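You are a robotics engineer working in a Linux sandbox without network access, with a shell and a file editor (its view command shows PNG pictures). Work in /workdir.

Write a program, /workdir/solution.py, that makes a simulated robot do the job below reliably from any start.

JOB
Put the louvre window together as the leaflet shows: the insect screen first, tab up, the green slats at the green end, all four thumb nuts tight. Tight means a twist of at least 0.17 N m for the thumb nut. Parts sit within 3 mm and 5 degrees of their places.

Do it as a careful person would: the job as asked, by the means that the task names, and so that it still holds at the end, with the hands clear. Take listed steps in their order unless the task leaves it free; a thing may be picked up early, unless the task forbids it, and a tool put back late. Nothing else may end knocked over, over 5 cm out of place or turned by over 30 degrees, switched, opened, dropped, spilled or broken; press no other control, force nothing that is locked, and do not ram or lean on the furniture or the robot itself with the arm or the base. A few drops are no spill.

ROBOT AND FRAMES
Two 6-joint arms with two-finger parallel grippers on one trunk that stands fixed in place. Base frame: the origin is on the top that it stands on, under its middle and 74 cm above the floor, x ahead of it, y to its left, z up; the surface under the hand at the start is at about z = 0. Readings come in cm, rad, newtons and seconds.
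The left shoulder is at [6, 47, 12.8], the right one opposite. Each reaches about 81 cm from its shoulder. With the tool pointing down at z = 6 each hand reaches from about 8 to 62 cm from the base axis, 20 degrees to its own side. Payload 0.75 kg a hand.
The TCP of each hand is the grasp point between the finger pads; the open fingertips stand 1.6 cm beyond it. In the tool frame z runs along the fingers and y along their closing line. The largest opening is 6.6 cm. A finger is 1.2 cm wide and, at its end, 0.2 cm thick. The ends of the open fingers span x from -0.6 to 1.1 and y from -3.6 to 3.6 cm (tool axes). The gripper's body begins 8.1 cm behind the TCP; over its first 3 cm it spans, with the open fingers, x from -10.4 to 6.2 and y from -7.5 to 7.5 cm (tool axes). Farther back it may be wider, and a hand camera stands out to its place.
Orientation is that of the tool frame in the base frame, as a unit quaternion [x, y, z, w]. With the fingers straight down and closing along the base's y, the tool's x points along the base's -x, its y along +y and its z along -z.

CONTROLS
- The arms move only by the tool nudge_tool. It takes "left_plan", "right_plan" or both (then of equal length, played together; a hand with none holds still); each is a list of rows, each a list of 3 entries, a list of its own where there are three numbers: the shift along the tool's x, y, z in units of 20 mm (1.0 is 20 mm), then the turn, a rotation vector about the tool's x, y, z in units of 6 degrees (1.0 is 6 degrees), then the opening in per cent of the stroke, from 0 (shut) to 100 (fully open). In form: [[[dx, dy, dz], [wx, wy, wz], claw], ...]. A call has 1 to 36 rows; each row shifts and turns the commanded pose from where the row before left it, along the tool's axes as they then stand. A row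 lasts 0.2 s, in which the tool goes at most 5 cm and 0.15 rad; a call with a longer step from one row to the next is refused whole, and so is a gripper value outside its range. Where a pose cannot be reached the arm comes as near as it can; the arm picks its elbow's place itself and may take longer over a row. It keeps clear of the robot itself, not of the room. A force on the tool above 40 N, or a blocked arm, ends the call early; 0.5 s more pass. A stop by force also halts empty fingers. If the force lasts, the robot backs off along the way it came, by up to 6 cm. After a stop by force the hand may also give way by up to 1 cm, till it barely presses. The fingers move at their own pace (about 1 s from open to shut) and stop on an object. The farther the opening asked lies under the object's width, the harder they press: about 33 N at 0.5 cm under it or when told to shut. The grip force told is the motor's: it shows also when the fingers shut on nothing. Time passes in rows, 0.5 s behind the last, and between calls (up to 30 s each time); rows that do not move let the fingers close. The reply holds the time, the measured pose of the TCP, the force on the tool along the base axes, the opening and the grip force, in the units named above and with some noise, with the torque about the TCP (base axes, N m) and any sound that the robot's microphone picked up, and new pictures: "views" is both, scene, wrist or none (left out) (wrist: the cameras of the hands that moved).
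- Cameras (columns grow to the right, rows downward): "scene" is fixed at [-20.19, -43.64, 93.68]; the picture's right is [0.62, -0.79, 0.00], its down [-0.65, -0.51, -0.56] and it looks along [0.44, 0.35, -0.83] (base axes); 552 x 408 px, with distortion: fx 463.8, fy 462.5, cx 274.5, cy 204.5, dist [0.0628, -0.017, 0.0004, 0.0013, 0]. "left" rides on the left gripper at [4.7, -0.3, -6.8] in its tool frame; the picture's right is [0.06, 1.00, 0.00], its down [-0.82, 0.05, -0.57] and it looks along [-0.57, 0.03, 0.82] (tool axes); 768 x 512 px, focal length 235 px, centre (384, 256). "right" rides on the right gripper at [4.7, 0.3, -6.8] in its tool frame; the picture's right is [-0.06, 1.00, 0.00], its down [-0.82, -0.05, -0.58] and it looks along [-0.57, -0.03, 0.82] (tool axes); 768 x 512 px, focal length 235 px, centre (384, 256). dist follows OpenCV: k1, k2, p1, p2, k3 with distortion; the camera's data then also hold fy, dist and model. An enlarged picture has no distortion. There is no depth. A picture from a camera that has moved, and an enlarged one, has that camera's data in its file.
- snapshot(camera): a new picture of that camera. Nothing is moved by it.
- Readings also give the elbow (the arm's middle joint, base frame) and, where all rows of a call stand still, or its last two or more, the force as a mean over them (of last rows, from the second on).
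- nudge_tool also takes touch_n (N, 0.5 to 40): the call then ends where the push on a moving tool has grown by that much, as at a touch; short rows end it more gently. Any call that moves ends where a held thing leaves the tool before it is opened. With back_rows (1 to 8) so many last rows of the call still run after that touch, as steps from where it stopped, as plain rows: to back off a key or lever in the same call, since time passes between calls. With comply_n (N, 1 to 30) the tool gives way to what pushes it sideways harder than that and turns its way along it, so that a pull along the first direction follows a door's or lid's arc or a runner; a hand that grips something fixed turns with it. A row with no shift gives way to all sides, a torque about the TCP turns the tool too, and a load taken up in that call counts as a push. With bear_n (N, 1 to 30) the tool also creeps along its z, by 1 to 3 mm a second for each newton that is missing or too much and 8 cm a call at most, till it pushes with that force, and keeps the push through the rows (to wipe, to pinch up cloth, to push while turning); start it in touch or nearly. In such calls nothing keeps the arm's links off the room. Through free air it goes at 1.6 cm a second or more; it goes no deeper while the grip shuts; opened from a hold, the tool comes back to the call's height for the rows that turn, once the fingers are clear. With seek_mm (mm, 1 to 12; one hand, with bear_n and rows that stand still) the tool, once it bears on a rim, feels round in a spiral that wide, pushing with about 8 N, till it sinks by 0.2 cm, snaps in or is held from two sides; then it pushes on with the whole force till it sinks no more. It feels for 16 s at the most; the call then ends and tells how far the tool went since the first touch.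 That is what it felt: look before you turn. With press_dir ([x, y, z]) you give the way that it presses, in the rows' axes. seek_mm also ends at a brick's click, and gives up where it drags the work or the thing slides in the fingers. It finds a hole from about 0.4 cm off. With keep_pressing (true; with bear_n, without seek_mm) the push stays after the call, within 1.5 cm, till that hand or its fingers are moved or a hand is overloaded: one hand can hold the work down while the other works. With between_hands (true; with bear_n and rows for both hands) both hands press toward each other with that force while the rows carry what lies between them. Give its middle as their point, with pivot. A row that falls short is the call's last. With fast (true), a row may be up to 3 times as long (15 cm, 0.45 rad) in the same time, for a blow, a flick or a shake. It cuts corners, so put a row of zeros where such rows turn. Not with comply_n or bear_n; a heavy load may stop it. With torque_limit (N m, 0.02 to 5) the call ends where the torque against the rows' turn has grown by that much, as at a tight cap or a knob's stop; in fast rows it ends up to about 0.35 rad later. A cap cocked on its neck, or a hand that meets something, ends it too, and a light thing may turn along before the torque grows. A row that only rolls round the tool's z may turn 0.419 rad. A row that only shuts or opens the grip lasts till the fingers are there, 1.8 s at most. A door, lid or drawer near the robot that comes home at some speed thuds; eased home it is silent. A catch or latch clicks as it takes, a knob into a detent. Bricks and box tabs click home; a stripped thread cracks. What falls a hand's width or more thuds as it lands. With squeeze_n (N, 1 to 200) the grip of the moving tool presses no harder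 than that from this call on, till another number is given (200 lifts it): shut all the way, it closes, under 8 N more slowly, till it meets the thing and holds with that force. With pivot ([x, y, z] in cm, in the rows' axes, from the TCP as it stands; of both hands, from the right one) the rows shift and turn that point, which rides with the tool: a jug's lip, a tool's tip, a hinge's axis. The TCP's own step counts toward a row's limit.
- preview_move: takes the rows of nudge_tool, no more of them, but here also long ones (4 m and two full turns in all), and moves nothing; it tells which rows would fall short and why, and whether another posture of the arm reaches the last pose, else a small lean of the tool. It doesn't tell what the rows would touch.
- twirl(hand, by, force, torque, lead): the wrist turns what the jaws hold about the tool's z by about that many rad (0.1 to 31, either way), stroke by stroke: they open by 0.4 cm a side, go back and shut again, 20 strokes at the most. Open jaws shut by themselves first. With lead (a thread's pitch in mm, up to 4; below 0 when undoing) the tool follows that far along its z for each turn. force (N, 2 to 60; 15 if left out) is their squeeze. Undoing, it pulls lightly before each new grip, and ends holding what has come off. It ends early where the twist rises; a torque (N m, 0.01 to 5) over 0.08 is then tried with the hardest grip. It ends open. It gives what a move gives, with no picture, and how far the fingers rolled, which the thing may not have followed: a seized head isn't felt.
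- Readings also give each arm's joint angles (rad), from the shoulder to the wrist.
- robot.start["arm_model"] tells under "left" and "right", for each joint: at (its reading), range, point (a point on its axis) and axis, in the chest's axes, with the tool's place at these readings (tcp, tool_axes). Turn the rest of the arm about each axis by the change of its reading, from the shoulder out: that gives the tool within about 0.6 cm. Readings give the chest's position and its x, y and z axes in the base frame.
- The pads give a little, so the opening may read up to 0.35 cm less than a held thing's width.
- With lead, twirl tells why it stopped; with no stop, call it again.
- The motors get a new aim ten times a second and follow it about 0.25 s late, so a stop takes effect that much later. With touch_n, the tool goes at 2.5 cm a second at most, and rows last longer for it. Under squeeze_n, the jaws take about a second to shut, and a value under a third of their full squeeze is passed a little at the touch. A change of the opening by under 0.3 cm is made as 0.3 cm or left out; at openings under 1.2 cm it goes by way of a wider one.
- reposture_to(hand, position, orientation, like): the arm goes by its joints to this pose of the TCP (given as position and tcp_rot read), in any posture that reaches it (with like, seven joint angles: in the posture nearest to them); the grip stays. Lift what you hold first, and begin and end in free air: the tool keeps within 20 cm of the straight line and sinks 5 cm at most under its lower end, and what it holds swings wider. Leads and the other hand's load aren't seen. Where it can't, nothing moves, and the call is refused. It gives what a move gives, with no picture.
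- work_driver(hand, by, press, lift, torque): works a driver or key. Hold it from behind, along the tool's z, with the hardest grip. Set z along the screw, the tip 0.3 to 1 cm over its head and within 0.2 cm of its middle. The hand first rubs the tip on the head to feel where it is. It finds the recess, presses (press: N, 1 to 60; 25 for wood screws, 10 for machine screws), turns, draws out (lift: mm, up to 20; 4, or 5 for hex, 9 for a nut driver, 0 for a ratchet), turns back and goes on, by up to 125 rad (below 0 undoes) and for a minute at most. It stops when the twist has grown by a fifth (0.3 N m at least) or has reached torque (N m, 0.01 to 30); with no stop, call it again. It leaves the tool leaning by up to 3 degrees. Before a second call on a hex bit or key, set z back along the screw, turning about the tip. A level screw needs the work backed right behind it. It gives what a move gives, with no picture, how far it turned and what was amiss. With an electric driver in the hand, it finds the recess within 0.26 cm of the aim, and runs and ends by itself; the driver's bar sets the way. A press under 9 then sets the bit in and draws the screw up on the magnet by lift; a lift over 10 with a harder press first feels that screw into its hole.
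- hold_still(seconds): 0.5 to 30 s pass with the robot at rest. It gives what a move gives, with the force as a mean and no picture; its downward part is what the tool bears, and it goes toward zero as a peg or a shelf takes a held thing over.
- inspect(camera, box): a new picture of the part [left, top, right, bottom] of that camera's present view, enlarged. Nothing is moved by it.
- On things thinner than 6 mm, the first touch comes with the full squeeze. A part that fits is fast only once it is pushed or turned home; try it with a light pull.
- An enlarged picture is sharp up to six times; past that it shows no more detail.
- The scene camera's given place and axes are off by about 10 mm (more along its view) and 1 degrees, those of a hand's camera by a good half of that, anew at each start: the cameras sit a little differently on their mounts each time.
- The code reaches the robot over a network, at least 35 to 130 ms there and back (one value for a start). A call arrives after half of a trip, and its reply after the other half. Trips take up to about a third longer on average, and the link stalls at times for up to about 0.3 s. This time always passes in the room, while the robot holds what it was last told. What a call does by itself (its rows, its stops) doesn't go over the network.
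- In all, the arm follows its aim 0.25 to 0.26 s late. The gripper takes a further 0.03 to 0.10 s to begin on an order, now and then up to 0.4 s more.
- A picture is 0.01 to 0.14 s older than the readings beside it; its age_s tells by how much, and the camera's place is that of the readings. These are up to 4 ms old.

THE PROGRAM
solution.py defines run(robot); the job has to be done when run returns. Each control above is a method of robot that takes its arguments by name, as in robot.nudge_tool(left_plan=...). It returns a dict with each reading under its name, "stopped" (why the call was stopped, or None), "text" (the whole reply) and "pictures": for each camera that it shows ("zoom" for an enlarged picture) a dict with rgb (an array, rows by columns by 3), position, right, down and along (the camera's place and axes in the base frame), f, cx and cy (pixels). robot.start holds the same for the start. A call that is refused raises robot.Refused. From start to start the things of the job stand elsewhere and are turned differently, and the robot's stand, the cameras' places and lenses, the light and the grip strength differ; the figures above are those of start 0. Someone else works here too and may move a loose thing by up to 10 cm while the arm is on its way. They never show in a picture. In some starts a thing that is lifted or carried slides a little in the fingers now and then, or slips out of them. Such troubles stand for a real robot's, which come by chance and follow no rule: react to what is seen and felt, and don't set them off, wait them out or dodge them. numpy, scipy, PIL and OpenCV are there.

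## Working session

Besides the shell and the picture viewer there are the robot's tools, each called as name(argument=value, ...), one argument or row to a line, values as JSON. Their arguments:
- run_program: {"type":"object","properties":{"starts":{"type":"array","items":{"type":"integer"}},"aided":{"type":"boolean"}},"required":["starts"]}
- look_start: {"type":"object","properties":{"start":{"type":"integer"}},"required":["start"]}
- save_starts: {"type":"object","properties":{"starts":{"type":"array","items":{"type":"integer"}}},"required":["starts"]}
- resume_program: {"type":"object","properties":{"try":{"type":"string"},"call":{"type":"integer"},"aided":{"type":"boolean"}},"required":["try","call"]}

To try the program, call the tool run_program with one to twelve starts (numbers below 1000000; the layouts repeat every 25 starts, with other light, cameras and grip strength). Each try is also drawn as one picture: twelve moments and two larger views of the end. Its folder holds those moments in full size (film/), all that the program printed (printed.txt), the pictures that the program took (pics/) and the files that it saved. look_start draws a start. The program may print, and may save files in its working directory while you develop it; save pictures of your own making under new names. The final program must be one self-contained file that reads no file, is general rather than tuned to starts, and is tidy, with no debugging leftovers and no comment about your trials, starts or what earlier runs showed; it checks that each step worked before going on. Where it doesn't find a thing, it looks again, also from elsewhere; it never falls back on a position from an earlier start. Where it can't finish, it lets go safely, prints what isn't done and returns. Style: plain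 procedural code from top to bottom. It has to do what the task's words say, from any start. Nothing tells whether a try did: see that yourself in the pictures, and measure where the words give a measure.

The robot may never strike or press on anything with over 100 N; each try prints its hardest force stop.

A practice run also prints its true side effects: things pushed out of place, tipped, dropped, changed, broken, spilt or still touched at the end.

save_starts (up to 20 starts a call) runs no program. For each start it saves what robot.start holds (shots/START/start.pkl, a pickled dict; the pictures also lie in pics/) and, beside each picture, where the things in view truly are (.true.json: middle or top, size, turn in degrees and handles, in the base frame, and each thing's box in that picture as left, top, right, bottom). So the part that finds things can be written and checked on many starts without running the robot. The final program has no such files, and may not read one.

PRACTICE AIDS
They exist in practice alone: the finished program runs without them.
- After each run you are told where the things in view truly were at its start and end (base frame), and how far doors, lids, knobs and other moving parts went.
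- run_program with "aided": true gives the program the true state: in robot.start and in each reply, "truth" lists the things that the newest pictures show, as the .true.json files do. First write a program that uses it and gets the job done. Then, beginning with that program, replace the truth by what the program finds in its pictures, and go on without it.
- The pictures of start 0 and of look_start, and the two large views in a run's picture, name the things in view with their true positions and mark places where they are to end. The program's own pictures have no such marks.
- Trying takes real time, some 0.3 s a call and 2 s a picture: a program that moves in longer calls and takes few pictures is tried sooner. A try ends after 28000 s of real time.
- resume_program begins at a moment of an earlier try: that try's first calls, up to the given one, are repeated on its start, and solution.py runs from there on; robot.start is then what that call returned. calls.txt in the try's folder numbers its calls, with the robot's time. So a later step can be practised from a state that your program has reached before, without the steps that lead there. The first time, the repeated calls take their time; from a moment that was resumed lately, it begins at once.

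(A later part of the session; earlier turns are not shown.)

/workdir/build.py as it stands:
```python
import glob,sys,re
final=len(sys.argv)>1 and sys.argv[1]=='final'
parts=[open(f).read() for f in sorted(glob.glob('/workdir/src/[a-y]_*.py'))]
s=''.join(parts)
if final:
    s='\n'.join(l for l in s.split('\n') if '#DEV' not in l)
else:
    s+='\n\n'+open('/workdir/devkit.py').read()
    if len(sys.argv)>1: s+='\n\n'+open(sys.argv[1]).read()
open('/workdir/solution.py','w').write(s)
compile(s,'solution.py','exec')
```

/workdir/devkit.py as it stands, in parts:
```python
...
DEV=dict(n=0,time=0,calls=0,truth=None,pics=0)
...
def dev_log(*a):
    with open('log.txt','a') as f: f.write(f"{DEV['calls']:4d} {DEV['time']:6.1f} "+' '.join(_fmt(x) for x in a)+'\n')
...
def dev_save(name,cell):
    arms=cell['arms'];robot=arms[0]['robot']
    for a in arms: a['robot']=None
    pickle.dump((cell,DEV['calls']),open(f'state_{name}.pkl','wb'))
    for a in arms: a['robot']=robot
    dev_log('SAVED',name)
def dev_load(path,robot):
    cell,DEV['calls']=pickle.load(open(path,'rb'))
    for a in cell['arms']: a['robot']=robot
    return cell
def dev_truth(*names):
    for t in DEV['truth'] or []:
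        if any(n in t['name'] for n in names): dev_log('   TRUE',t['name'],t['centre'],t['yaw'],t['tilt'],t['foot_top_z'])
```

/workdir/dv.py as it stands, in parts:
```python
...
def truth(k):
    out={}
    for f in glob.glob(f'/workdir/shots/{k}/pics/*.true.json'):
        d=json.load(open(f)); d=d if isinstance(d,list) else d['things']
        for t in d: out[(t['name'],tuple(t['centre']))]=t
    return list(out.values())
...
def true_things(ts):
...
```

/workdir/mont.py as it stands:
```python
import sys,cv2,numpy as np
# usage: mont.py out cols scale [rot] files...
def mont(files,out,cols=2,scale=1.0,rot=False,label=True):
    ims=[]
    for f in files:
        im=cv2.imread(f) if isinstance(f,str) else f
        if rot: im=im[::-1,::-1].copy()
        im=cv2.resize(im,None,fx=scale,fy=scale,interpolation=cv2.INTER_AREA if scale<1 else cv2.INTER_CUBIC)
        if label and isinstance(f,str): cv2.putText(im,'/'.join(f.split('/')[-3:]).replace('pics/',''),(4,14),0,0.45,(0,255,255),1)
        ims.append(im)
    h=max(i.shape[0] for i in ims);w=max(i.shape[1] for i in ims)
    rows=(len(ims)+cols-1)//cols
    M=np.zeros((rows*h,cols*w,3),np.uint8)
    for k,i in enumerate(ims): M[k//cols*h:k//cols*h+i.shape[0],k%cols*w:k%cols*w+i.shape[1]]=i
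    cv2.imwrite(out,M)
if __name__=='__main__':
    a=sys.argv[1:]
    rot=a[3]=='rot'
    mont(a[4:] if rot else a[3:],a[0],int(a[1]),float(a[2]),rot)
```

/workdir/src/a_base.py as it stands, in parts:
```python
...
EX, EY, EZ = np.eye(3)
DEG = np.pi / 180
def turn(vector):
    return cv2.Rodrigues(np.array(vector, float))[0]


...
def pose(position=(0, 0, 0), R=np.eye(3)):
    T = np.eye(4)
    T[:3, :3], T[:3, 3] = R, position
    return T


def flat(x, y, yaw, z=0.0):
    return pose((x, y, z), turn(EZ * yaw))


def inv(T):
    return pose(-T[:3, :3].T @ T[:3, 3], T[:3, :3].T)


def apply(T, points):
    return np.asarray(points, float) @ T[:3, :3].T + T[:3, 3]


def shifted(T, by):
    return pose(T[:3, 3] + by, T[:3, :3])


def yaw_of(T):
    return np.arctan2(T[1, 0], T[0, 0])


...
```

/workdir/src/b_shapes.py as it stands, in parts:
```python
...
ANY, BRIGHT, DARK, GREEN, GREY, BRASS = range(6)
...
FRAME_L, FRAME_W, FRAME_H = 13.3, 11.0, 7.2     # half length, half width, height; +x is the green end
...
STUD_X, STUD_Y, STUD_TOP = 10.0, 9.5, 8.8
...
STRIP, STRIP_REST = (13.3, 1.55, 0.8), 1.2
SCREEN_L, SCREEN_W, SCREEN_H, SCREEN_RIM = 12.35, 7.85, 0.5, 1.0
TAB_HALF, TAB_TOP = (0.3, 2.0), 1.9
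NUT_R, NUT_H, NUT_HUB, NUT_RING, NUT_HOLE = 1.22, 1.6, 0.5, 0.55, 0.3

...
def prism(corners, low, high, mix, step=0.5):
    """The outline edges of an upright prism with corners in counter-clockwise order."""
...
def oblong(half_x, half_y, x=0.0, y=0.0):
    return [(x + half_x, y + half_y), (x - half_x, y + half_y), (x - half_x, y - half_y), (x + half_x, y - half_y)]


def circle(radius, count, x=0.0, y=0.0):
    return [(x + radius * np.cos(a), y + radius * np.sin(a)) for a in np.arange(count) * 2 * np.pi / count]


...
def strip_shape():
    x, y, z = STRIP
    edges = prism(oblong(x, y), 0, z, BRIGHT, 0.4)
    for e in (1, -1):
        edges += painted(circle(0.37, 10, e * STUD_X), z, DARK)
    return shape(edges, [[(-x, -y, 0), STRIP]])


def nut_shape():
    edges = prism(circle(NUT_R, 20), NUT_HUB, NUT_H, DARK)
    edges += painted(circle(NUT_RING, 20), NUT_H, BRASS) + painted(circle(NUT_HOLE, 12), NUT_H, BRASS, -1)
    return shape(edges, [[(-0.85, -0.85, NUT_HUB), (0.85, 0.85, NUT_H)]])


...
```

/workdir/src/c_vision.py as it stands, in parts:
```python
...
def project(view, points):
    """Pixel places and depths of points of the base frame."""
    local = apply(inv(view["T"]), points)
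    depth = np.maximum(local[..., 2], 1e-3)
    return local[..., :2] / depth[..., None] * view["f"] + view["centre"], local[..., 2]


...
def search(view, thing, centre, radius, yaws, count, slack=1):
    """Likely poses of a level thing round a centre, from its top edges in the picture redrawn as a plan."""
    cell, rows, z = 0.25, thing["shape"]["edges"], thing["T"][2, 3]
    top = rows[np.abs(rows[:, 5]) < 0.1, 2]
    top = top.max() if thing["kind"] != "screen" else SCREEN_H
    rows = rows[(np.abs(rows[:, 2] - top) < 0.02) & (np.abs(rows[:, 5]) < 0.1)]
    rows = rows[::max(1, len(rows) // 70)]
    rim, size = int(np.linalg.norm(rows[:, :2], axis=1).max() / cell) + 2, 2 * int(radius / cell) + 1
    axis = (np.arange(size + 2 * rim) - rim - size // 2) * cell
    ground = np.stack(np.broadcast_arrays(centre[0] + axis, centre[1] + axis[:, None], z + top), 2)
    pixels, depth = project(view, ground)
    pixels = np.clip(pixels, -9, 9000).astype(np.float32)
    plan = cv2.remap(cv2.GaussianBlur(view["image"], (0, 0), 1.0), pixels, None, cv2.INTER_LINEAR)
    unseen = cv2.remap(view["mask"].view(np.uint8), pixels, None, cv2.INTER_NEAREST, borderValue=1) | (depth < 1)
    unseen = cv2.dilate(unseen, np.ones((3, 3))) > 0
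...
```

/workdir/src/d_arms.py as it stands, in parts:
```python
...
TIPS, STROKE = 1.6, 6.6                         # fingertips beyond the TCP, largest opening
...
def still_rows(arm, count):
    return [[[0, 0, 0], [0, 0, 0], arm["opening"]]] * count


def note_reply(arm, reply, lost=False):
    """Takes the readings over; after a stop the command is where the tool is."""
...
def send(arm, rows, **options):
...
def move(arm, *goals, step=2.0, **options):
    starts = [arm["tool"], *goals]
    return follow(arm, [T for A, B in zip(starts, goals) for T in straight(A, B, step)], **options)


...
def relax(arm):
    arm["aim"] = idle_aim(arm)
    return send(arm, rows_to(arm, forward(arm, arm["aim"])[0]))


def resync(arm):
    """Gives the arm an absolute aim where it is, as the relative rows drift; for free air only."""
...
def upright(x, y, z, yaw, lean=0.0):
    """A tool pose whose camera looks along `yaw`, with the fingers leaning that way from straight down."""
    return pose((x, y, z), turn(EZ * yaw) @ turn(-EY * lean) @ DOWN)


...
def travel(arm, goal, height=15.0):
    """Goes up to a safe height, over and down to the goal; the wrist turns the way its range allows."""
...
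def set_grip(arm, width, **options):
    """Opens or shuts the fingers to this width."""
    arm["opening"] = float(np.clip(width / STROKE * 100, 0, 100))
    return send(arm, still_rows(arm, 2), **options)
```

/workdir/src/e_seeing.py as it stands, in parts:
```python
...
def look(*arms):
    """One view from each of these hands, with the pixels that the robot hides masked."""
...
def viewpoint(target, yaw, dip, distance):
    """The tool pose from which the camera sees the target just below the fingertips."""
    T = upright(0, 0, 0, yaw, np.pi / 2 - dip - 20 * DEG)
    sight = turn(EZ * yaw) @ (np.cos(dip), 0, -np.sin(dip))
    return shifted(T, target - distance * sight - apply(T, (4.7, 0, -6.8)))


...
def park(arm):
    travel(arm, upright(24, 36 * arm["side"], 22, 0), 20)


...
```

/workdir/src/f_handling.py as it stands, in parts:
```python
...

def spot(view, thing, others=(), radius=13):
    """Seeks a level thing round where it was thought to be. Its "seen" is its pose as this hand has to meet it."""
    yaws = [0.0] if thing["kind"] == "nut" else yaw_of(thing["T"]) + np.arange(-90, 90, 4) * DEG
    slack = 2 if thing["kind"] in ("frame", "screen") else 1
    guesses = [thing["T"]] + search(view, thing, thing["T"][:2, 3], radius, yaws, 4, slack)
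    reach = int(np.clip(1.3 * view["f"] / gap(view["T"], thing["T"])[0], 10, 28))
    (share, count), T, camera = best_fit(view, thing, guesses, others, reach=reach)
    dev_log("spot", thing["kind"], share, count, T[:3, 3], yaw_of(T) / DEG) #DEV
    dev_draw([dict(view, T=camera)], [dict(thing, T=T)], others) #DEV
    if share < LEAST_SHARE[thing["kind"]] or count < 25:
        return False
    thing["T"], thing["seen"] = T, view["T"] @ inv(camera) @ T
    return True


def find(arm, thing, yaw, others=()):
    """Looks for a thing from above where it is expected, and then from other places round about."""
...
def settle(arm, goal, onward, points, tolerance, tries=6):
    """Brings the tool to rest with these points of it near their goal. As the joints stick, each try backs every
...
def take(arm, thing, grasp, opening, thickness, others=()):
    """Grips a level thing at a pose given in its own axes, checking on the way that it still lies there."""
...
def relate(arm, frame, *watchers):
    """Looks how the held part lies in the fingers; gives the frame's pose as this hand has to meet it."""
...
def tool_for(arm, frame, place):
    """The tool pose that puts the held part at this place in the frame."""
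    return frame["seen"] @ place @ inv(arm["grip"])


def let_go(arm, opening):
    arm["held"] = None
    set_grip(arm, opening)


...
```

resume_program(
  try="017_start0",
  call=70,
  aided=true,
)

```text
start 0: the program ran to its end; ended at 458 s after 137 calls; force stops 0; side effects: none; picture: runs/019_start0/film.png
truly, at the start (base frame, cm): louvre frame middle [33.8, -4.6, 4.4], turned -90.0 degrees; insect screen middle [32.8, -26.6, 1.0], turned -87.0 degrees; white slat middle [19.1, 20.6, 3.3], turned -93.0 degrees; white slat middle [27.5, 20.2, 3.3], turned -93.0 degrees; white slat middle [31.7, 20.0, 3.3], turned -93.0 degrees; white slat middle [40.1, 19.6, 3.3], turned -93.0 degrees; green slat middle [23.3, 20.4, 3.3], turned -93.0 degrees; green slat middle [35.9, 19.8, 3.3], turned -93.0 degrees; cover strip middle [33.5, -40.0, 1.6], turned -96.0 degrees; cover strip middle [32.9, -46.2, 1.6], turned -96.0 degrees; thumb nut middle [11.8, 23.3, 0.8], turned -134.0 degrees; thumb nut middle [38.9, 38.7, 0.8], turned -74.0 degrees; thumb nut middle [33.8, 36.3, 0.8], turned -80.0 degrees; thumb nut middle [50.6, 24.6, 0.8], turned -155.0 degrees; slat board middle [29.6, 20.1, 0.9], turned -93.0 degrees; leaflet middle [62.9, -14.0, 13.3], turned -93.0 degrees
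truly, at the end (base frame, cm): louvre frame middle [24.4, -9.4, 4.4], turned -176.0 degrees; insect screen middle [24.6, -9.5, 1.5], turned -176.0 degrees; white slat middle [23.8, 0.4, 4.8], turned 4.0 degrees; white slat middle [24.3, -7.4, 4.8], turned 4.0 degrees; white slat middle [24.1, -3.5, 4.8], turned 4.0 degrees; white slat middle [24.6, -11.3, 4.8], turned 4.0 degrees; green slat middle [24.9, -15.2, 4.8], turned 4.0 degrees; green slat middle [25.0, -19.1, 4.8], turned 4.0 degrees; cover strip middle [33.5, -40.0, 1.6], turned -96.0 degrees; cover strip middle [32.9, -46.2, 1.6], turned -96.0 degrees; thumb nut middle [11.8, 23.3, 0.8], turned -134.0 degrees; thumb nut middle [38.9, 38.7, 0.8], turned -74.0 degrees; thumb nut middle [33.8, 36.3, 0.8], turned -80.0 degrees; thumb nut middle [50.6, 24.6, 0.8], turned -155.0 degrees; corroded impeller middle [26.0, 48.0, 1.2], turned -70.0 degrees; slat board middle [29.5, 20.2, 0.9], turned -93.0 degrees
  92  228.5 entered [0.97 0.94] (0.00 4.90 0.00)
  94  231.9 force (-1.40 6.10 0.00)
 113  270.5 entered [0.99 1.08] (-0.60 4.50 0.70)
 115  273.9 force (-1.60 7.30 1.20)
 134  312.2 entered [0.91 1.05] (-1.40 4.00 0.30)
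 136  315.6 force (-1.50 4.10 0.20)
 157  359.4 entered [0.99 1.04] (-1.00 3.00 0.50)
 159  362.9 force (-0.40 4.30 0.30)
 178  401.7 entered [1.01 1.14] (-1.40 3.50 0.00)
 180  405.1 force (-0.90 7.10 2.30)
 199  443.6 entered [0.89 0.98] (-1.10 2.20 0.10)
 201  447.1 force (-1.60 2.90 -0.40)
 207  458.0    TRUE louvre frame (24.40 -9.40 4.40) -176.00 0 (0.00 8.80)
 207  458.0    TRUE white slat (23.80 0.40 4.80) 4.00 40 (2.60 7.10)
 207  458.0    TRUE white slat (24.30 -7.40 4.80) 4.00 40 (2.60 7.10)
 207  458.0    TRUE white slat (24.10 -3.50 4.80) 4.00 40 (2.60 7.10)
 207  458.0    TRUE white slat (24.60 -11.30 4.80) 4.00 40 (2.60 7.10)
 207  458.0    TRUE green slat (24.90 -15.20 4.80) 4.00 40 (2.60 7.10)
 207  458.0    TRUE green slat (25.00 -19.10 4.80) 4.00 40 (2.60 7.10)
 207  458.0    TRUE slat board (29.50 20.20 0.90) -93.00 0 (0.00 1.80)
```

```bash
cd /workdir && cat > x4.py <<'EOF'
def run(robot):
    cell=dev_load('/workdir/runs/019_start0/state_slats.pkl',robot)
    left,right=cell['arms'];frame=cell['frame']
    holes=np.array([(e*STUD_X,0,0) for e in (-1,1)])
    try:
        arm=right
        for k,side in enumerate((1,-1)):
            strip=dict(kind='strip',T=flat(34,-42,0,STRIP_REST),shape=strip_shape(),place=flat(0,side*STUD_Y,np.pi,FRAME_H))
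            find(arm,strip,45*DEG)
            if abs(yaw_of(strip['T']))>np.pi/2: strip['T']=strip['T']@flat(0,0,np.pi)
            grip=take(arm,strip,upright(-2.2,0,TIPS+0.05,0),4.0,3.1)
            arm['held'],arm['grip']=strip,grip
            move(arm,shifted(arm['tool'],EZ*2),step=0.5,free=False)
            frame['seen']=frame['T']
            flush=strip['place']@pose(EZ*(STUD_TOP-FRAME_H))
            travel(arm,tool_for(arm,frame,flush@pose(EZ*2)),14)
            bar=apply(frame['T'],strip['place'][:3,3]+(-2,0,1))
            travel(left,viewpoint(bar,(-50 if side>0 else -115)*DEG,42*DEG,28),18)
            def show(tag):
                relate(arm,frame,left)
                dev_log('HOLES',tag,apply(inv(frame['seen']@flush)@strip['T'],holes)-holes,DEV['reply']['right_ft_force'],'pitch in grip',np.arcsin(arm['grip'][2,0])/DEG)
            def stage(near,far,aside,swing=0):
                return tool_for(arm,frame,flush@pose((aside,swing/2,-(near+far)/2),turn((0,(far-near)/20,swing/20))))
            show('arrive')
            dev_save(f'strip{k}',dict(cell,strip=strip))
            settle(arm,stage(-0.4,-1.9,-0.2),-EZ,apply(arm['grip'],holes[:1]),(0.1,0.08,0.3),5)
            show('hover')
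            move(arm,stage(0.6,-0.9,-0.2),step=0.4,free=False);show('down')
            move(arm,stage(0.6,-0.9,0.2),step=0.2,free=False);show('drawn')
            move(arm,stage(0.8,-0.3,0),step=0.3,free=False);show('levelling')
            move(arm,stage(0.8,0.6,0),step=0.3,free=False);show('far down')
            move(arm,stage(0.8,0.6,0,0.3),stage(0.8,0.6,0,-0.3),stage(0.8,0.6,0),step=0.2,free=False);show('swept')
            move(arm,stage(1.5,1.5,0),step=0.3,free=False);show('home')
            relax(arm)
            let_go(arm,4.0)
            move(arm,shifted(arm['tool'],EZ*6))
            frame['parts'].append(strip)
            resync(arm)
            look(left);dev_truth('strip','frame')
        park(right)
        dev_save('strips',cell)
    finally:
        print(''.join(l for l in open('log.txt') if any(w in l for w in ('HOLES','spot','gripped','TRUE','STOP'))))
EOF
python3 build.py x4.py; tail -1 runs/019_start0/calls.txt
```

```text
207 458.0 s nudge_tool
```

resume_program(
  try="019_start0",
  call=207,
  aided=true,
)

```text
start 0: the program ran to its end; ended at 586 s after 69 calls; force stops 0; side effects: none; picture: runs/020_start0/film.png
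truly, at the start (base frame, cm): louvre frame middle [33.8, -4.6, 4.4], turned -90.0 degrees; insect screen middle [32.8, -26.6, 1.0], turned -87.0 degrees; white slat middle [19.1, 20.6, 3.3], turned -93.0 degrees; white slat middle [27.5, 20.2, 3.3], turned -93.0 degrees; white slat middle [31.7, 20.0, 3.3], turned -93.0 degrees; white slat middle [40.1, 19.6, 3.3], turned -93.0 degrees; green slat middle [23.3, 20.4, 3.3], turned -93.0 degrees; green slat middle [35.9, 19.8, 3.3], turned -93.0 degrees; cover strip middle [33.5, -40.0, 1.6], turned -96.0 degrees; cover strip middle [32.9, -46.2, 1.6], turned -96.0 degrees; thumb nut middle [11.8, 23.3, 0.8], turned -134.0 degrees; thumb nut middle [38.9, 38.7, 0.8], turned -74.0 degrees; thumb nut middle [33.8, 36.3, 0.8], turned -80.0 degrees; thumb nut middle [50.6, 24.6, 0.8], turned -155.0 degrees; slat board middle [29.6, 20.1, 0.9], turned -93.0 degrees; leaflet middle [62.9, -14.0, 13.3], turned -93.0 degrees
truly, at the end (base frame, cm): louvre frame middle [24.4, -9.4, 4.4], turned -176.0 degrees; insect screen middle [24.6, -9.5, 1.5], turned -176.0 degrees; white slat middle [23.8, 0.4, 4.8], turned 4.0 degrees; white slat middle [24.3, -7.4, 4.8], turned 4.0 degrees; white slat middle [24.1, -3.5, 4.8], turned 4.0 degrees; white slat middle [24.6, -11.3, 4.8], turned 4.0 degrees; green slat middle [24.9, -15.2, 4.8], turned 4.0 degrees; green slat middle [25.0, -19.1, 4.8], turned 4.0 degrees; cover strip middle [33.8, -8.7, 7.6], turned 4.0 degrees; cover strip middle [14.9, -10.1, 7.6], turned 4.0 degrees; thumb nut middle [11.8, 23.3, 0.8], turned -134.0 degrees; thumb nut middle [38.9, 38.7, 0.8], turned -74.0 degrees; thumb nut middle [50.6, 24.6, 0.8], turned -155.0 degrees; strip rest middle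 [33.2, -43.1, 0.6], turned -96.0 degrees; slat board middle [29.5, 20.2, 0.9], turned -93.0 degrees
 0.96 137 [33.82 -39.77 1.20] -5.85
 215  475.7 spot strip 0.97 124 [33.77 -39.82 1.20] -5.99
 216  477.2 gripped strip 3.02 [-0.15 0.04 -0.05]
 220  490.3 HOLES arrive [[0.21 0.29 1.38] [0.21 0.30 1.26]] (0.40 0.70 0.30) pitch in grip 0.15
 223  494.9 HOLES hover [[-0.20 -0.02 0.23] [-0.26 -0.02 1.68]] (-0.30 -0.60 -3.20) pitch in grip 0.21
 225  497.5 HOLES down [[-0.13 0.15 -0.70] [-0.18 0.11 0.76]] (1.70 1.80 2.30) pitch in grip 0.59
 227  499.9 HOLES drawn [[0.06 0.03 -0.72] [0.01 -0.05 0.66]] (-3.40 -7.00 -3.10) pitch in grip 0.60
 229  502.1 HOLES levelling [[0.02 -0.01 -0.87] [-0.00 -0.00 0.16]] (-2.60 -4.60 -2.10) pitch in grip 0.64
 231  504.7 HOLES far down [[0.05 0.01 -0.80] [0.05 -0.04 -0.61]] (-2.90 -4.10 -2.30) pitch in grip 0.59
 233  508.5 HOLES swept [[-0.15 -0.04 -0.87] [-0.15 -0.07 -0.82]] (3.00 4.60 -0.70) pitch in grip 0.62
 235  511.0 HOLES home [[0.02 0.00 -1.58] [0.02 -0.04 -1.60]] (0.60 -0.80 2.50) pitch in grip 0.53
 240  516.4    TRUE louvre frame (24.40 -9.40 4.40) -176.00 0 (0.00 8.80)
 240  516.4    TRUE cover strip (33.80 -8.70 7.60) 4.00 0 (7.20 8.00)
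 240  516.4    TRUE cover strip (32.90 -46.20 1.60) -96.00 0 (1.20 2.00)
 242  522.9 spot strip 0.97 131 [32.98 -45.69 1.20] -5.70
 245  529.0 spot strip 0.97 138 [33.22 -45.95 1.20] -5.88
 249  536.3 spot strip 0.97 124 [33.19 -46.02 1.20] -5.93
 250  537.8 gripped strip 3.02 [-0.12 0.03 0.03]
 254  550.3 HOLES arrive [[-0.06 0.06 2.07] [-0.06 0.13 1.94]] (0.60 0.00 -0.10) pitch in grip -0.14
 258  557.5 HOLES hover [[-0.28 0.06 0.27] [-0.33 -0.07 1.76]] (-0.90 -0.10 -1.40) pitch in grip -0.16
 260  560.1 HOLES down [[-0.22 -0.09 0.03] [-0.22 -0.15 0.14]] (-0.20 -0.40 3.50) pitch in grip 3.64
 262  563.3 HOLES drawn [[0.09 -0.04 -0.70] [0.05 -0.07 0.59]] (1.20 2.70 -1.10) pitch in grip 3.78
 264  565.5 HOLES levelling [[0.05 0.01 -0.86] [0.02 -0.03 0.22]] (0.40 -0.30 -0.60) pitch in grip 3.82
 266  568.1 HOLES far down [[0.02 -0.33 -0.78] [0.02 -0.37 -0.66]] (-1.20 -3.20 -2.00) pitch in grip 3.84
 268  572.1 HOLES swept [[0.02 0.01 -0.91] [0.02 0.04 -0.70]] (3.30 2.00 1.20) pitch in grip 3.81
 270  574.7 HOLES home [[-0.07 -0.06 -1.47] [-0.07 0.01 -1.37]] (-1.40 -3.70 5.00) pitch in grip 3.81
 275  580.6    TRUE louvre frame (24.40 -9.40 4.40) -176.00 0 (0.00 8.80)
 275  580.6    TRUE cover strip (33.80 -8.70 7.60) 4.00 0 (7.20 8.00)
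 275  580.6    TRUE cover strip (14.90 -10.10 7.60) 4.00 0 (7.20 8.00)
 275  580.6    TRUE strip rest (33.20 -43.10 0.60) -96.00 0 (0.00 1.20)
```

```bash
cd /workdir/runs/020_start0; grep relate log.txt | cut -c1-50; cd o;  python3 /workdir/mont.py /workdir/v/m.png 1 0.95 0223*.jpg 0266*.jpg
```

```text
 220  490.3 relate ((0.63 482) (0.87 204)) part in
 223  494.9 relate ((0.63 481) (0.88 203)) part in
 225  497.5 relate ((0.59 446) (0.91 205)) part in
 227  499.9 relate ((0.57 450) (0.91 203)) part in
 229  502.1 relate ((0.54 438) (0.96 203)) part in
 231  504.7 relate ((0.54 402) (0.97 203)) part in
 233  508.5 relate ((0.56 398) (0.96 203)) part in
 235  511.0 relate ((0.60 373) (0.91 204)) part in
 254  550.3 relate ((0.50 370) (0.94 198)) part in
 258  557.5 relate ((0.46 315) (0.94 200)) part in
 260  560.1 relate ((0.44 295) (0.95 202)) part in
 262  563.3 relate ((0.46 324) (0.95 201)) part in
 264  565.5 relate ((0.47 315) (0.96 203)) part in
 266  568.1 relate ((0.48 318) (0.94 206)) part in
 268  572.1 relate ((0.44 285) (0.96 207)) part in
 270  574.7 relate ((0.48 293) (0.91 203)) part in
```

View /workdir/v/m.png

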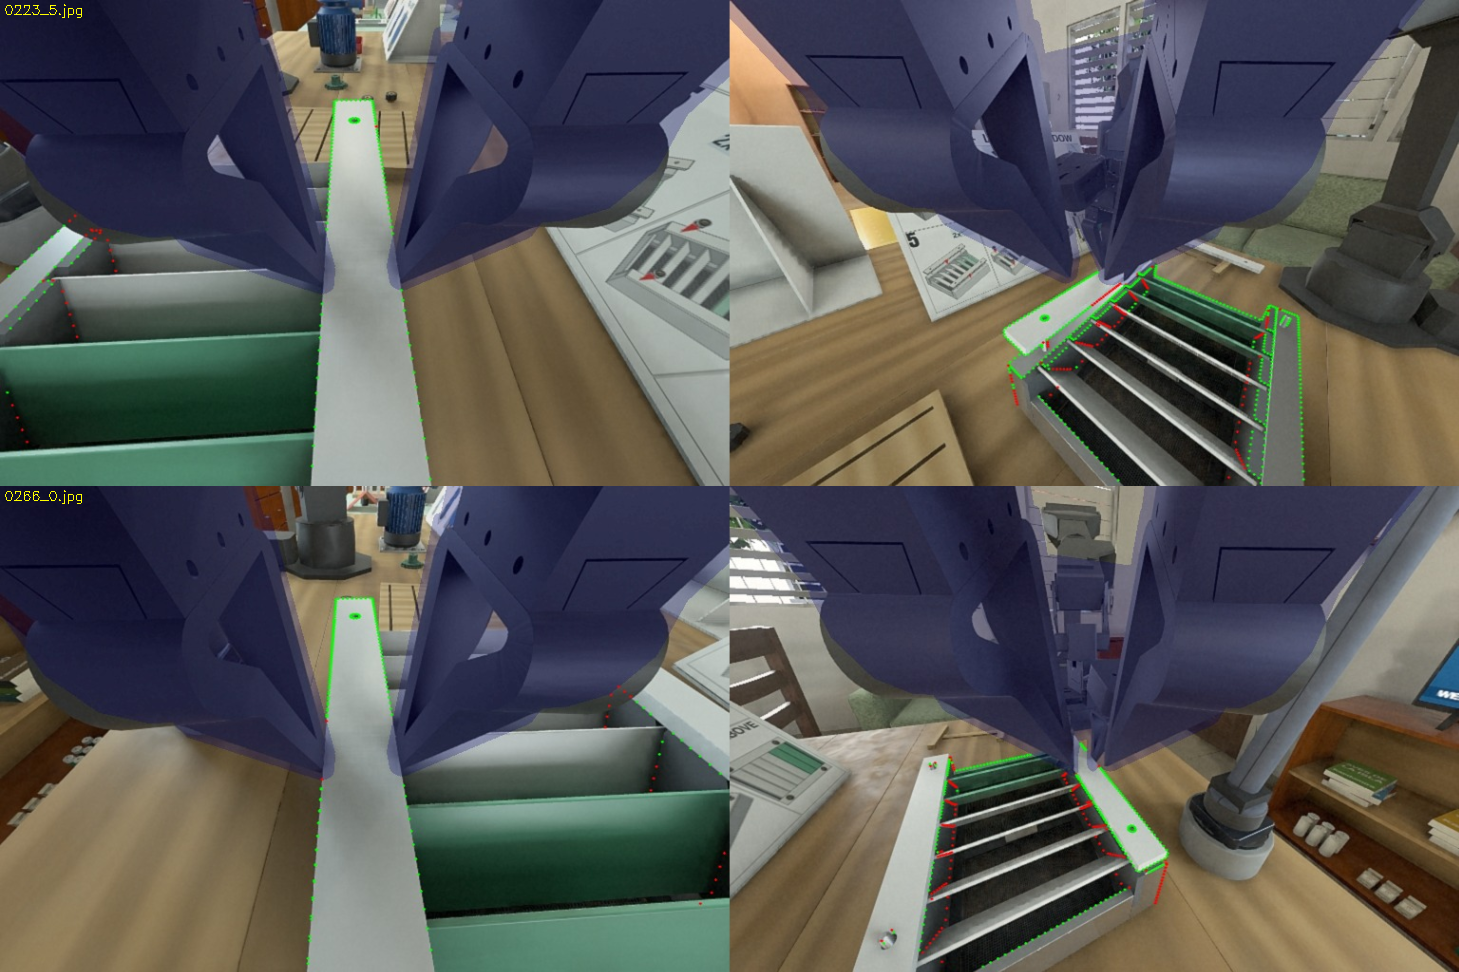

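```bash
cd /workdir && python3 - <<'EOF'
from dv import *
for k in [0,1,2,3,4,5,6,7,8,9,10,11,12,13,14,16,20,24]:
    tr=truth(k);tt=true_things(tr)
    nuts=[t['T'][:2,3] for t in tt if t['kind']=='nut'];b=[t for t in tt if t['kind']=='board'][0];f=[t for t in tt if t['kind']=='frame'][0]
    db=[np.linalg.norm(np.maximum(np.abs(apply(inv(b['T']),(*n,0))[:2])-(9.7,12.2),0)) for n in nuts]
    dn=[min([np.linalg.norm(n-m) for m in nuts if m is not n]+[99]) for n in nuts]
    edge=apply(b['T'],[(x,y,0) for x,y in oblong(9.7,12.2)])[:,1].min()
    print(k,'edge %.1f'%edge,'fy %.1f'%f['T'][1,3],' '.join(f'({n[0]:.0f},{n[1]:.0f} b{d:.1f} n{e:.1f})' for n,d,e in zip(nuts,db,dn)))
print({t['name'] for k in range(15) for t in truth(k)})
print([t for t in truth(3) if 'rest' in t['name']])
EOF
python3 - <<'EOF'
s=open('/workdir/src/f_handling.py').read()
s=s.replace('''def spot(''','''def build_in(frame, part):
    """Makes a part one with the frame: its edges take the place of those that it covers."""
    frame["parts"].append(part)
    if part["kind"] in ("slat", "strip"):
        rows, own, (low, high) = frame["shape"]["edges"], part["shape"]["edges"].copy(), part["shape"]["boxes"][0]
        local = apply(inv(part["place"]), rows[:, :3])
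        own[:, :15] = (own[:, :15].reshape(-1, 3) @ part["place"][:3, :3].T).reshape(-1, 15)
        own[:, :3] += part["place"][:3, 3]
        clear = ((local < low - 0.12) | (local > high + 0.12)).any(1)
        frame["shape"] = dict(frame["shape"], edges=np.vstack([rows[clear], own[::2]]))


def spot(''')
open('/workdir/src/f_handling.py','w').write(s)
s=open('/workdir/src/c_vision.py').read()
s=s.replace('''    top = rows[np.abs(rows[:, 5]) < 0.1, 2]
    top = top.max() if thing["kind"] != "screen" else SCREEN_H
    rows = rows[(np.abs(rows[:, 2] - top) < 0.02) & (np.abs(rows[:, 5]) < 0.1)]
''','''    rows = rows[np.abs(rows[:, 5]) < 0.1]
    top, band = {"screen": (SCREEN_H, 0.02), "frame": (FRAME_H + 0.2, 0.7)}.get(thing["kind"], (rows[:, 2].max(), 0.02))
    rows = rows[np.abs(rows[:, 2] - top) < band]
''')
open('/workdir/src/c_vision.py','w').write(s)
EOF
cat > x5.py <<'EOF'
def run(robot):
    cell=dev_load('/workdir/runs/020_start0/state_strips.pkl',robot)
    left,right=cell['arms'];frame=cell['frame']
    parts,frame['parts']=frame['parts'],[]
    for p in parts: build_in(frame,p)
    try:
        arm=left
        set_grip(arm,6.6);resync(arm)
        nut=dict(kind='nut',T=flat(34,36,0),shape=nut_shape(),place=flat(-STUD_X,STUD_Y,0,STUD_TOP))
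        find(arm,nut,0*DEG)
        nut['T']=flat(*nut['T'][:2,3],0)
        grip=take(arm,nut,upright(0,0,TIPS+0.55,0),4.0,2.45)
        robot.inspect(camera='left',box=[324,190,444,270])
        arm['held'],arm['grip']=nut,grip
        frame['seen']=frame['T']
        move(arm,shifted(arm['tool'],EZ*2),step=0.5,free=False)
        flush=nut['place']
        travel(arm,tool_for(arm,frame,flush@pose(EZ*3.5)),14)
        set_grip(right,6.6)
        travel(right,viewpoint(apply(frame['T'],flush[:3,3]),75*DEG,30*DEG,24),18)
        def show(tag,zoom=False):
            relate(arm,frame,right)
            dev_log('NUT',tag,(inv(frame['seen']@flush)@nut['T'])[:3,3],DEV['reply']['left_ft_force'],DEV['reply']['left_torque'],'grip',arm['grip'][:3,3])
            if zoom:
                p=project(dict(T=right['tool']@right['mount'],f=235,centre=np.array([384,256])),apply(frame['seen'],flush[:3,3]))[0]
                robot.inspect(camera='right',box=[int(p[0]-64),int(p[1]-50),int(p[0]+64),int(p[1]+35)])
        show('arrive',True)
        settle(arm,tool_for(arm,frame,flush@pose(EZ*.4)),-EZ,apply(arm['grip'],[(0,0,0)]),(0.06,0.06,0.3),6)
        show('hover',True)
        dev_save('nut',dict(cell,nut=nut))
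        move(arm,tool_for(arm,frame,flush@pose(EZ*-.6)),step=0.3,free=False)
        show('down',True)
    finally:
        print(''.join(l for l in open('log.txt') if any(w in l for w in ('NUT','spot','gripped','TRUE','STOP','relate','SAVED'))))
EOF
python3 build.py x5.py; tail -1 runs/020_start0/calls.txt
```

```text
0 edge 9.8 fy -4.6 (12,23 b5.7 n25.6) (39,39 b9.4 n5.6) (34,36 b6.7 n5.6) (51,25 b8.5 n18.3)
1 edge 4.7 fy -9.2 (13,24 b7.7 n9.0) (20,31 b6.7 n9.0) (35,36 b10.7 n4.9) (35,31 b5.8 n4.9)
2 edge 11.8 fy -1.9 (9,24 b10.2 n21.1) (24,38 b6.5 n15.0) (46,32 b3.5 n11.4) (39,41 b9.9 n11.4)
3 edge 7.2 fy -7.6 (8,24 b6.7 n24.9) (32,35 b8.3 n5.2) (32,30 b3.1 n5.2) (38,34 b7.4 n6.9)
4 edge 10.2 fy -4.4 (11,29 b6.6 n11.4) (19,38 b8.5 n11.4) (34,37 b6.2 n9.7) (43,41 b9.4 n9.7)
5 edge 9.6 fy -4.0 (29,41 b11.8 n6.7) (25,36 b6.0 n6.7) (36,40 b10.8 n6.1) (36,34 b4.7 n6.1)
6 edge 10.6 fy -4.4 (25,40 b9.3 n6.0) (12,36 b6.6 n13.2) (28,36 b4.1 n6.0) (53,24 b15.1 n27.3)
7 edge 9.6 fy -4.0 (16,37 b8.6 n9.1) (24,34 b4.5 n9.1) (35,39 b9.3 n11.5) (53,30 b10.3 n20.1)
8 edge 9.8 fy -3.7 (7,23 b8.4 n18.5) (20,36 b4.0 n18.5) (45,28 b4.5 n8.7) (50,34 b11.1 n8.7)
9 edge 10.3 fy -3.6 (17,26 b7.5 n6.5) (20,32 b5.5 n6.5) (23,39 b7.4 n7.2) (34,38 b7.1 n11.2)
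10 edge 6.4 fy -7.7 (5,14 b14.3 n26.8) (30,35 b9.6 n6.4) (24,32 b6.7 n6.4) (52,19 b8.2 n27.5)
11 edge 11.3 fy -2.8 (1,27 b12.9 n21.5) (19,39 b7.4 n20.7) (40,36 b5.3 n8.7) (46,30 b7.1 n8.7)
12 edge 11.6 fy -2.1 (12,34 b6.5 n10.6) (22,38 b6.8 n10.6) (36,37 b4.9 n14.1) (49,24 b5.6 n18.5)
13 edge 8.7 fy -7.3 (2,22 b18.3 n29.7) (29,34 b4.7 n6.7) (35,35 b6.0 n6.7) (43,39 b10.5 n8.9)
14 edge 11.8 fy -3.0 (18,36 b5.0 n10.8) (29,38 b7.1 n10.8) (46,30 b3.1 n9.4) (55,33 b12.0 n9.4)
16 edge 11.0 fy -3.2 (19,38 b9.9 n11.3) (29,34 b3.4 n8.1) (36,40 b9.9 n5.2) (37,35 b4.8 n5.2)
20 edge 10.8 fy -1.9 (15,34 b7.9 n13.2) (28,38 b7.7 n9.1) (37,38 b7.5 n6.3) (43,36 b6.0 n6.3)
24 edge 5.4 fy -7.9 (16,30 b6.5 n6.1) (21,34 b9.3 n6.1) (40,33 b7.0 n11.3) (50,39 b14.3 n11.3)
{'white slat', 'thumb nut', 'insect screen', 'slat board', 'green slat', 'cover strip', 'leaflet', 'louvre frame', 'corroded impeller'}
[]
276 586.2 s nudge_tool
```

resume_program(
  try="020_start0",
  call=276,
  aided=true,
)

```text
start 0: the program ran to its end; ended at 632 s after 26 calls; force stops 0; side effects: louvre nut1 is still touched; picture: runs/021_start0/film.png
truly, at the start (base frame, cm): louvre frame middle [33.8, -4.6, 4.4], turned -90.0 degrees; insect screen middle [32.8, -26.6, 1.0], turned -87.0 degrees; white slat middle [19.1, 20.6, 3.3], turned -93.0 degrees; white slat middle [27.5, 20.2, 3.3], turned -93.0 degrees; white slat middle [31.7, 20.0, 3.3], turned -93.0 degrees; white slat middle [40.1, 19.6, 3.3], turned -93.0 degrees; green slat middle [23.3, 20.4, 3.3], turned -93.0 degrees; green slat middle [35.9, 19.8, 3.3], turned -93.0 degrees; cover strip middle [33.5, -40.0, 1.6], turned -96.0 degrees; cover strip middle [32.9, -46.2, 1.6], turned -96.0 degrees; thumb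 nut middle [11.8, 23.3, 0.8], turned -134.0 degrees; thumb nut middle [38.9, 38.7, 0.8], turned -74.0 degrees; thumb nut middle [33.8, 36.3, 0.8], turned -80.0 degrees; thumb nut middle [50.6, 24.6, 0.8], turned -155.0 degrees; slat board middle [29.6, 20.1, 0.9], turned -93.0 degrees; leaflet middle [62.9, -14.0, 13.3], turned -93.0 degrees
truly, at the end (base frame, cm): louvre frame middle [24.4, -9.3, 4.4], turned -176.0 degrees; insect screen middle [24.6, -9.4, 1.5], turned -176.0 degrees; white slat middle [23.8, 0.5, 4.8], turned 4.0 degrees; white slat middle [24.3, -7.3, 4.8], turned 4.0 degrees; white slat middle [24.0, -3.4, 4.8], turned 4.0 degrees; white slat middle [24.6, -11.2, 4.8], turned 4.0 degrees; green slat middle [24.9, -15.1, 4.8], turned 4.0 degrees; green slat middle [25.1, -19.0, 4.8], turned 4.0 degrees; cover strip middle [33.8, -8.6, 7.6], turned 4.0 degrees; cover strip middle [14.9, -10.1, 7.6], turned 4.0 degrees; thumb nut middle [11.8, 23.3, 0.8], turned -134.0 degrees; thumb nut middle [33.2, 1.3, 9.4], turned -160.0 degrees; thumb nut middle [33.8, 36.3, 0.8], turned -80.0 degrees; thumb nut middle [50.6, 24.6, 0.8], turned -155.0 degrees; slat board middle [29.5, 20.2, 0.9], turned -93.0 degrees; leaflet middle [62.9, -14.0, 13.3], turned -93.0 degrees
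 280  595.0 spot nut 0.84 56 [37.84 39.08 0.00] 0.00
 283  600.6 spot nut 0.66 56 [37.83 39.10 0.00] 0.00
 286  605.1 spot nut 0.51 56 [37.88 39.10 0.00] 0.00
 287  606.5 gripped nut 2.34 [-0.01 -0.04 -0.16]
 292  620.8 relate ((0.77 449) (0.52 74)) part in frame [-10.14 9.59 12.09] [0.13 0.58 -0.29] grip [-0.01 -0.00 2.35] frame [23.84 -9.26 -0.04] [-0.28 0.24 -85.25]
 292  620.8 NUT arrive [-0.14 0.09 3.29] (-0.80 2.40 0.10) (-0.04 0.00 0.00) grip [-0.01 -0.00 2.35]
 296  628.1 relate ((0.75 406) (0.53 73)) part in frame [-10.16 9.54 9.13] [-0.04 0.21 0.10] grip [-0.03 0.04 2.38] frame [23.88 -9.30 -0.04] [-0.30 0.06 -85.33]
 296  628.1 NUT hover [-0.16 0.04 0.33] (0.70 -0.80 -1.40) (-0.06 -0.03 0.01) grip [-0.03 0.04 2.38]
 296  628.1 SAVED nut
 298  631.1 relate ((0.75 396) (0.58 69)) part in frame [-9.93 9.61 8.60] [0.15 -0.36 -0.17] grip [-0.11 0.02 2.36] frame [23.85 -9.22 -0.08] [-0.31 0.17 -85.05]
 298  631.1 NUT down [0.07 0.11 -0.20] (3.10 0.20 13.90) (0.32 0.10 0.00) grip [-0.11 0.02 2.36]
```

```bash
cd /workdir/runs/021_start0; ls pics/*zoom*png; python3 /workdir/mont.py /workdir/v/m.png 2 0.9 rot pics/*zoom*.png; cd o; python3 /workdir/mont.py /workdir/v/a.png 1 0.95 0292*.jpg 0298*.jpg
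```

```text
pics/340_zoom.png
pics/346_zoom.png
pics/351_zoom.png
pics/354_zoom.png
```

View /workdir/v/m.png

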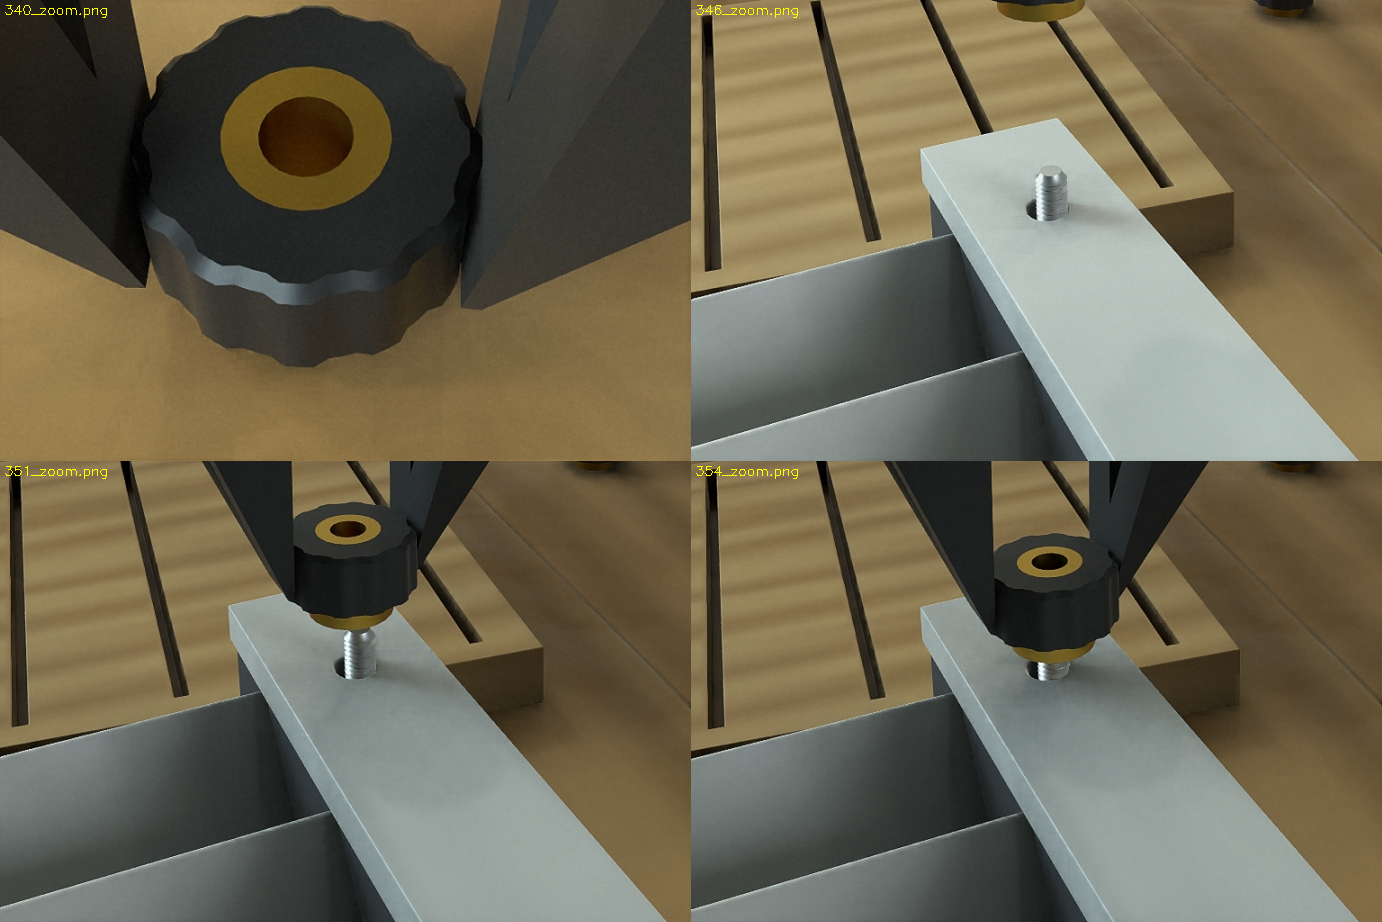

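View /workdir/v/a.png

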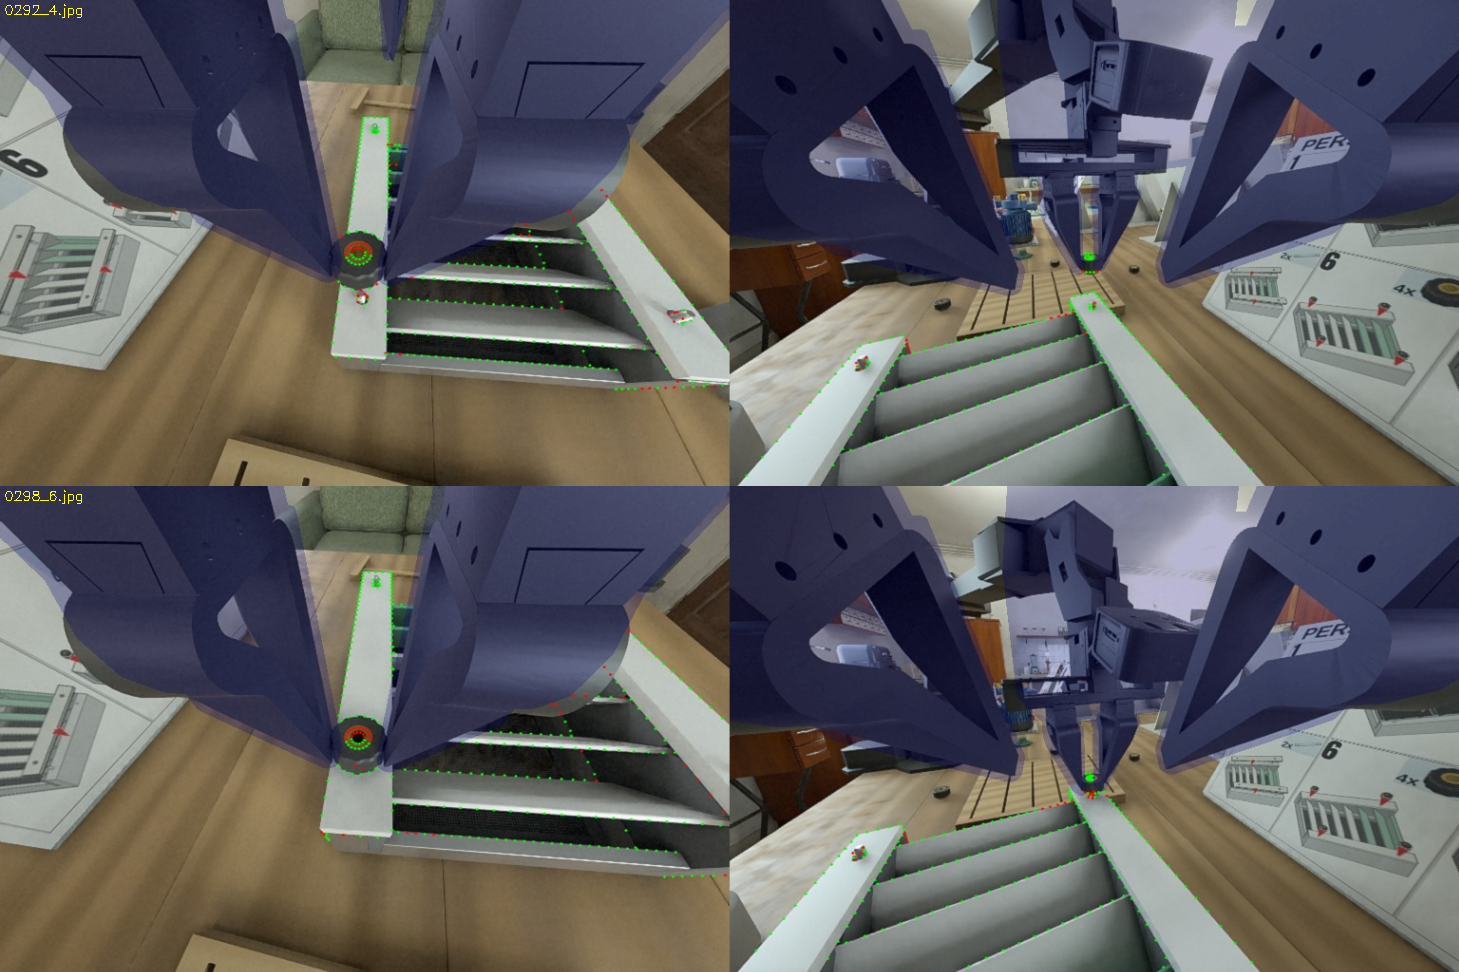

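```bash
cd /workdir && python3 - <<'EOF'
s=open('src/b_shapes.py').read()
s=s.replace("NUT_R, NUT_H, NUT_HUB, NUT_RING, NUT_HOLE = 1.22, 1.6, 0.5, 0.55, 0.3","NUT_R, NUT_H, NUT_RING, NUT_HOLE, HUB_R, HUB_H = 1.22, 1.6, 0.62, 0.345, 0.8, 0.45")
s=s.replace("edges = prism(circle(NUT_R, 20), NUT_HUB, NUT_H, DARK)","edges = prism(circle(NUT_R, 20), HUB_H, NUT_H - 0.08, DARK)")
s=s.replace("[[(-0.85, -0.85, NUT_HUB), (0.85, 0.85, NUT_H)]]","[[(-x, -y, HUB_H), (x, y, NUT_H)] for x, y in ((0.85, 0.85), (1.15, 0.45), (0.45, 1.15))]")
s=s.replace("circle(0.37, 10, e * STUD_X)","circle(0.41, 10, e * STUD_X)")
open('src/b_shapes.py','w').write(s)
EOF
tail -9 runs/021_start0/calls.txt; grep -E "^--- (295|296|297|298) " runs/021_start0/replies.txt | cut -c1-330
cat > x6.py <<'EOF'
def run(robot):
    cell=dev_load('/workdir/runs/021_start0/state_nut.pkl',robot)
    left,right=cell['arms'];frame=cell['frame'];nut=cell['nut'];nut['shape']=nut_shape()
    arm=left;flush=nut['place']
    def show(tag,zoom=False):
        r=DEV['reply']
        dev_log('TEXT',' | '.join(l for l in r['text'].split('\n') if not l.startswith(('right','chest','left_elbow','left joints','left_tcp'))))
        relate(arm,frame,right)
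        dev_log('NUT',tag,(inv(frame['seen']@flush)@nut['T'])[:3,3],DEV['reply']['left_ft_force'],'grip',arm['grip'][:3,3]);dev_truth('nut')
        if zoom:
            p=project(dict(T=right['tool']@right['mount'],f=235,centre=np.array([384,256])),apply(frame['seen'],flush[:3,3]))[0]
            robot.inspect(camera='right',box=[int(p[0]-64),int(p[1]-50),int(p[0]+64),int(p[1]+35)])
    try:
        send(arm,still_rows(arm,2),bear_n=4,seek_mm=3)
        show('seek',True)
        for k in range(3):
            note_reply(arm,robot.twirl(hand='left',by=31,force=15,torque=0.25,lead=1.0),True)
            show('twirl',True)
    finally:
        print(''.join(l for l in open('log.txt') if any(w in l for w in ('NUT','TEXT','STOP','relate')) or ('TRUE' in l and '0.80)' not in l)))
EOF
python3 build.py x6.py
```

```text
294 621.3 s inspect
295 623.9 s nudge_tool
296 626.5 s nudge_tool
297 627.3 s nudge_tool
298 628.1 s nudge_tool
299 628.6 s inspect
300 630.3 s nudge_tool
301 631.1 s nudge_tool
302 631.5 s inspect
--- 295 left time: 627.3 | left_position: [32.59, 0.19, 11.58] | left_tcp_rot: [0.688, 0.725, -0.014, 0.029] | left_ft_force: [1.2, -1.5, -1.1] | left_torque: [0.04, 0.05, 0.05] | left_width: 2.34 | left_gripper_force: 32.5 | left_joint angles: [1.051, 0.635, 0.0, 0.998, 0.009, 1.443, -0.469] | left_elbow: [17.2, 27.39, 33.38] |
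--- 296 left time: 628.1 | left_position: [32.58, 0.18, 11.59] | left_tcp_rot: [0.688, 0.725, -0.014, 0.03] | left_ft_force: [0.7, -0.8, -1.4] | left_mean force: [0.14, -0.05, -0.58] | left_torque: [-0.06, -0.03, 0.01] | left_width: 2.34 | left_gripper_force: 32.5 | left_joint angles: [1.051, 0.635, 0.0, 0.998, 0.01, 1.443, -0.4
--- 297 left time: 630.3 | left_position: [32.6, 0.15, 11.01] | left_tcp_rot: [0.688, 0.725, -0.014, 0.031] | left_ft_force: [1.2, 0.2, 14.7] | left_torque: [0.31, 0.07, -0.01] | left_width: 2.3 | left_gripper_force: 32.9 | left_joint angles: [1.051, 0.637, 0.0, 1.014, 0.009, 1.422, -0.469] | left_elbow: [17.22, 27.31, 33.4] | l
--- 298 left time: 631.1 | left_position: [32.6, 0.15, 11.01] | left_tcp_rot: [0.688, 0.725, -0.014, 0.031] | left_ft_force: [3.1, 0.2, 13.9] | left_mean force: [1.55, 0.68, 14.16] | left_torque: [0.32, 0.1, 0.0] | left_width: 2.3 | left_gripper_force: 32.7 | left_joint angles: [1.051, 0.637, 0.0, 1.014, 0.009, 1.422, -0.469] | 
```

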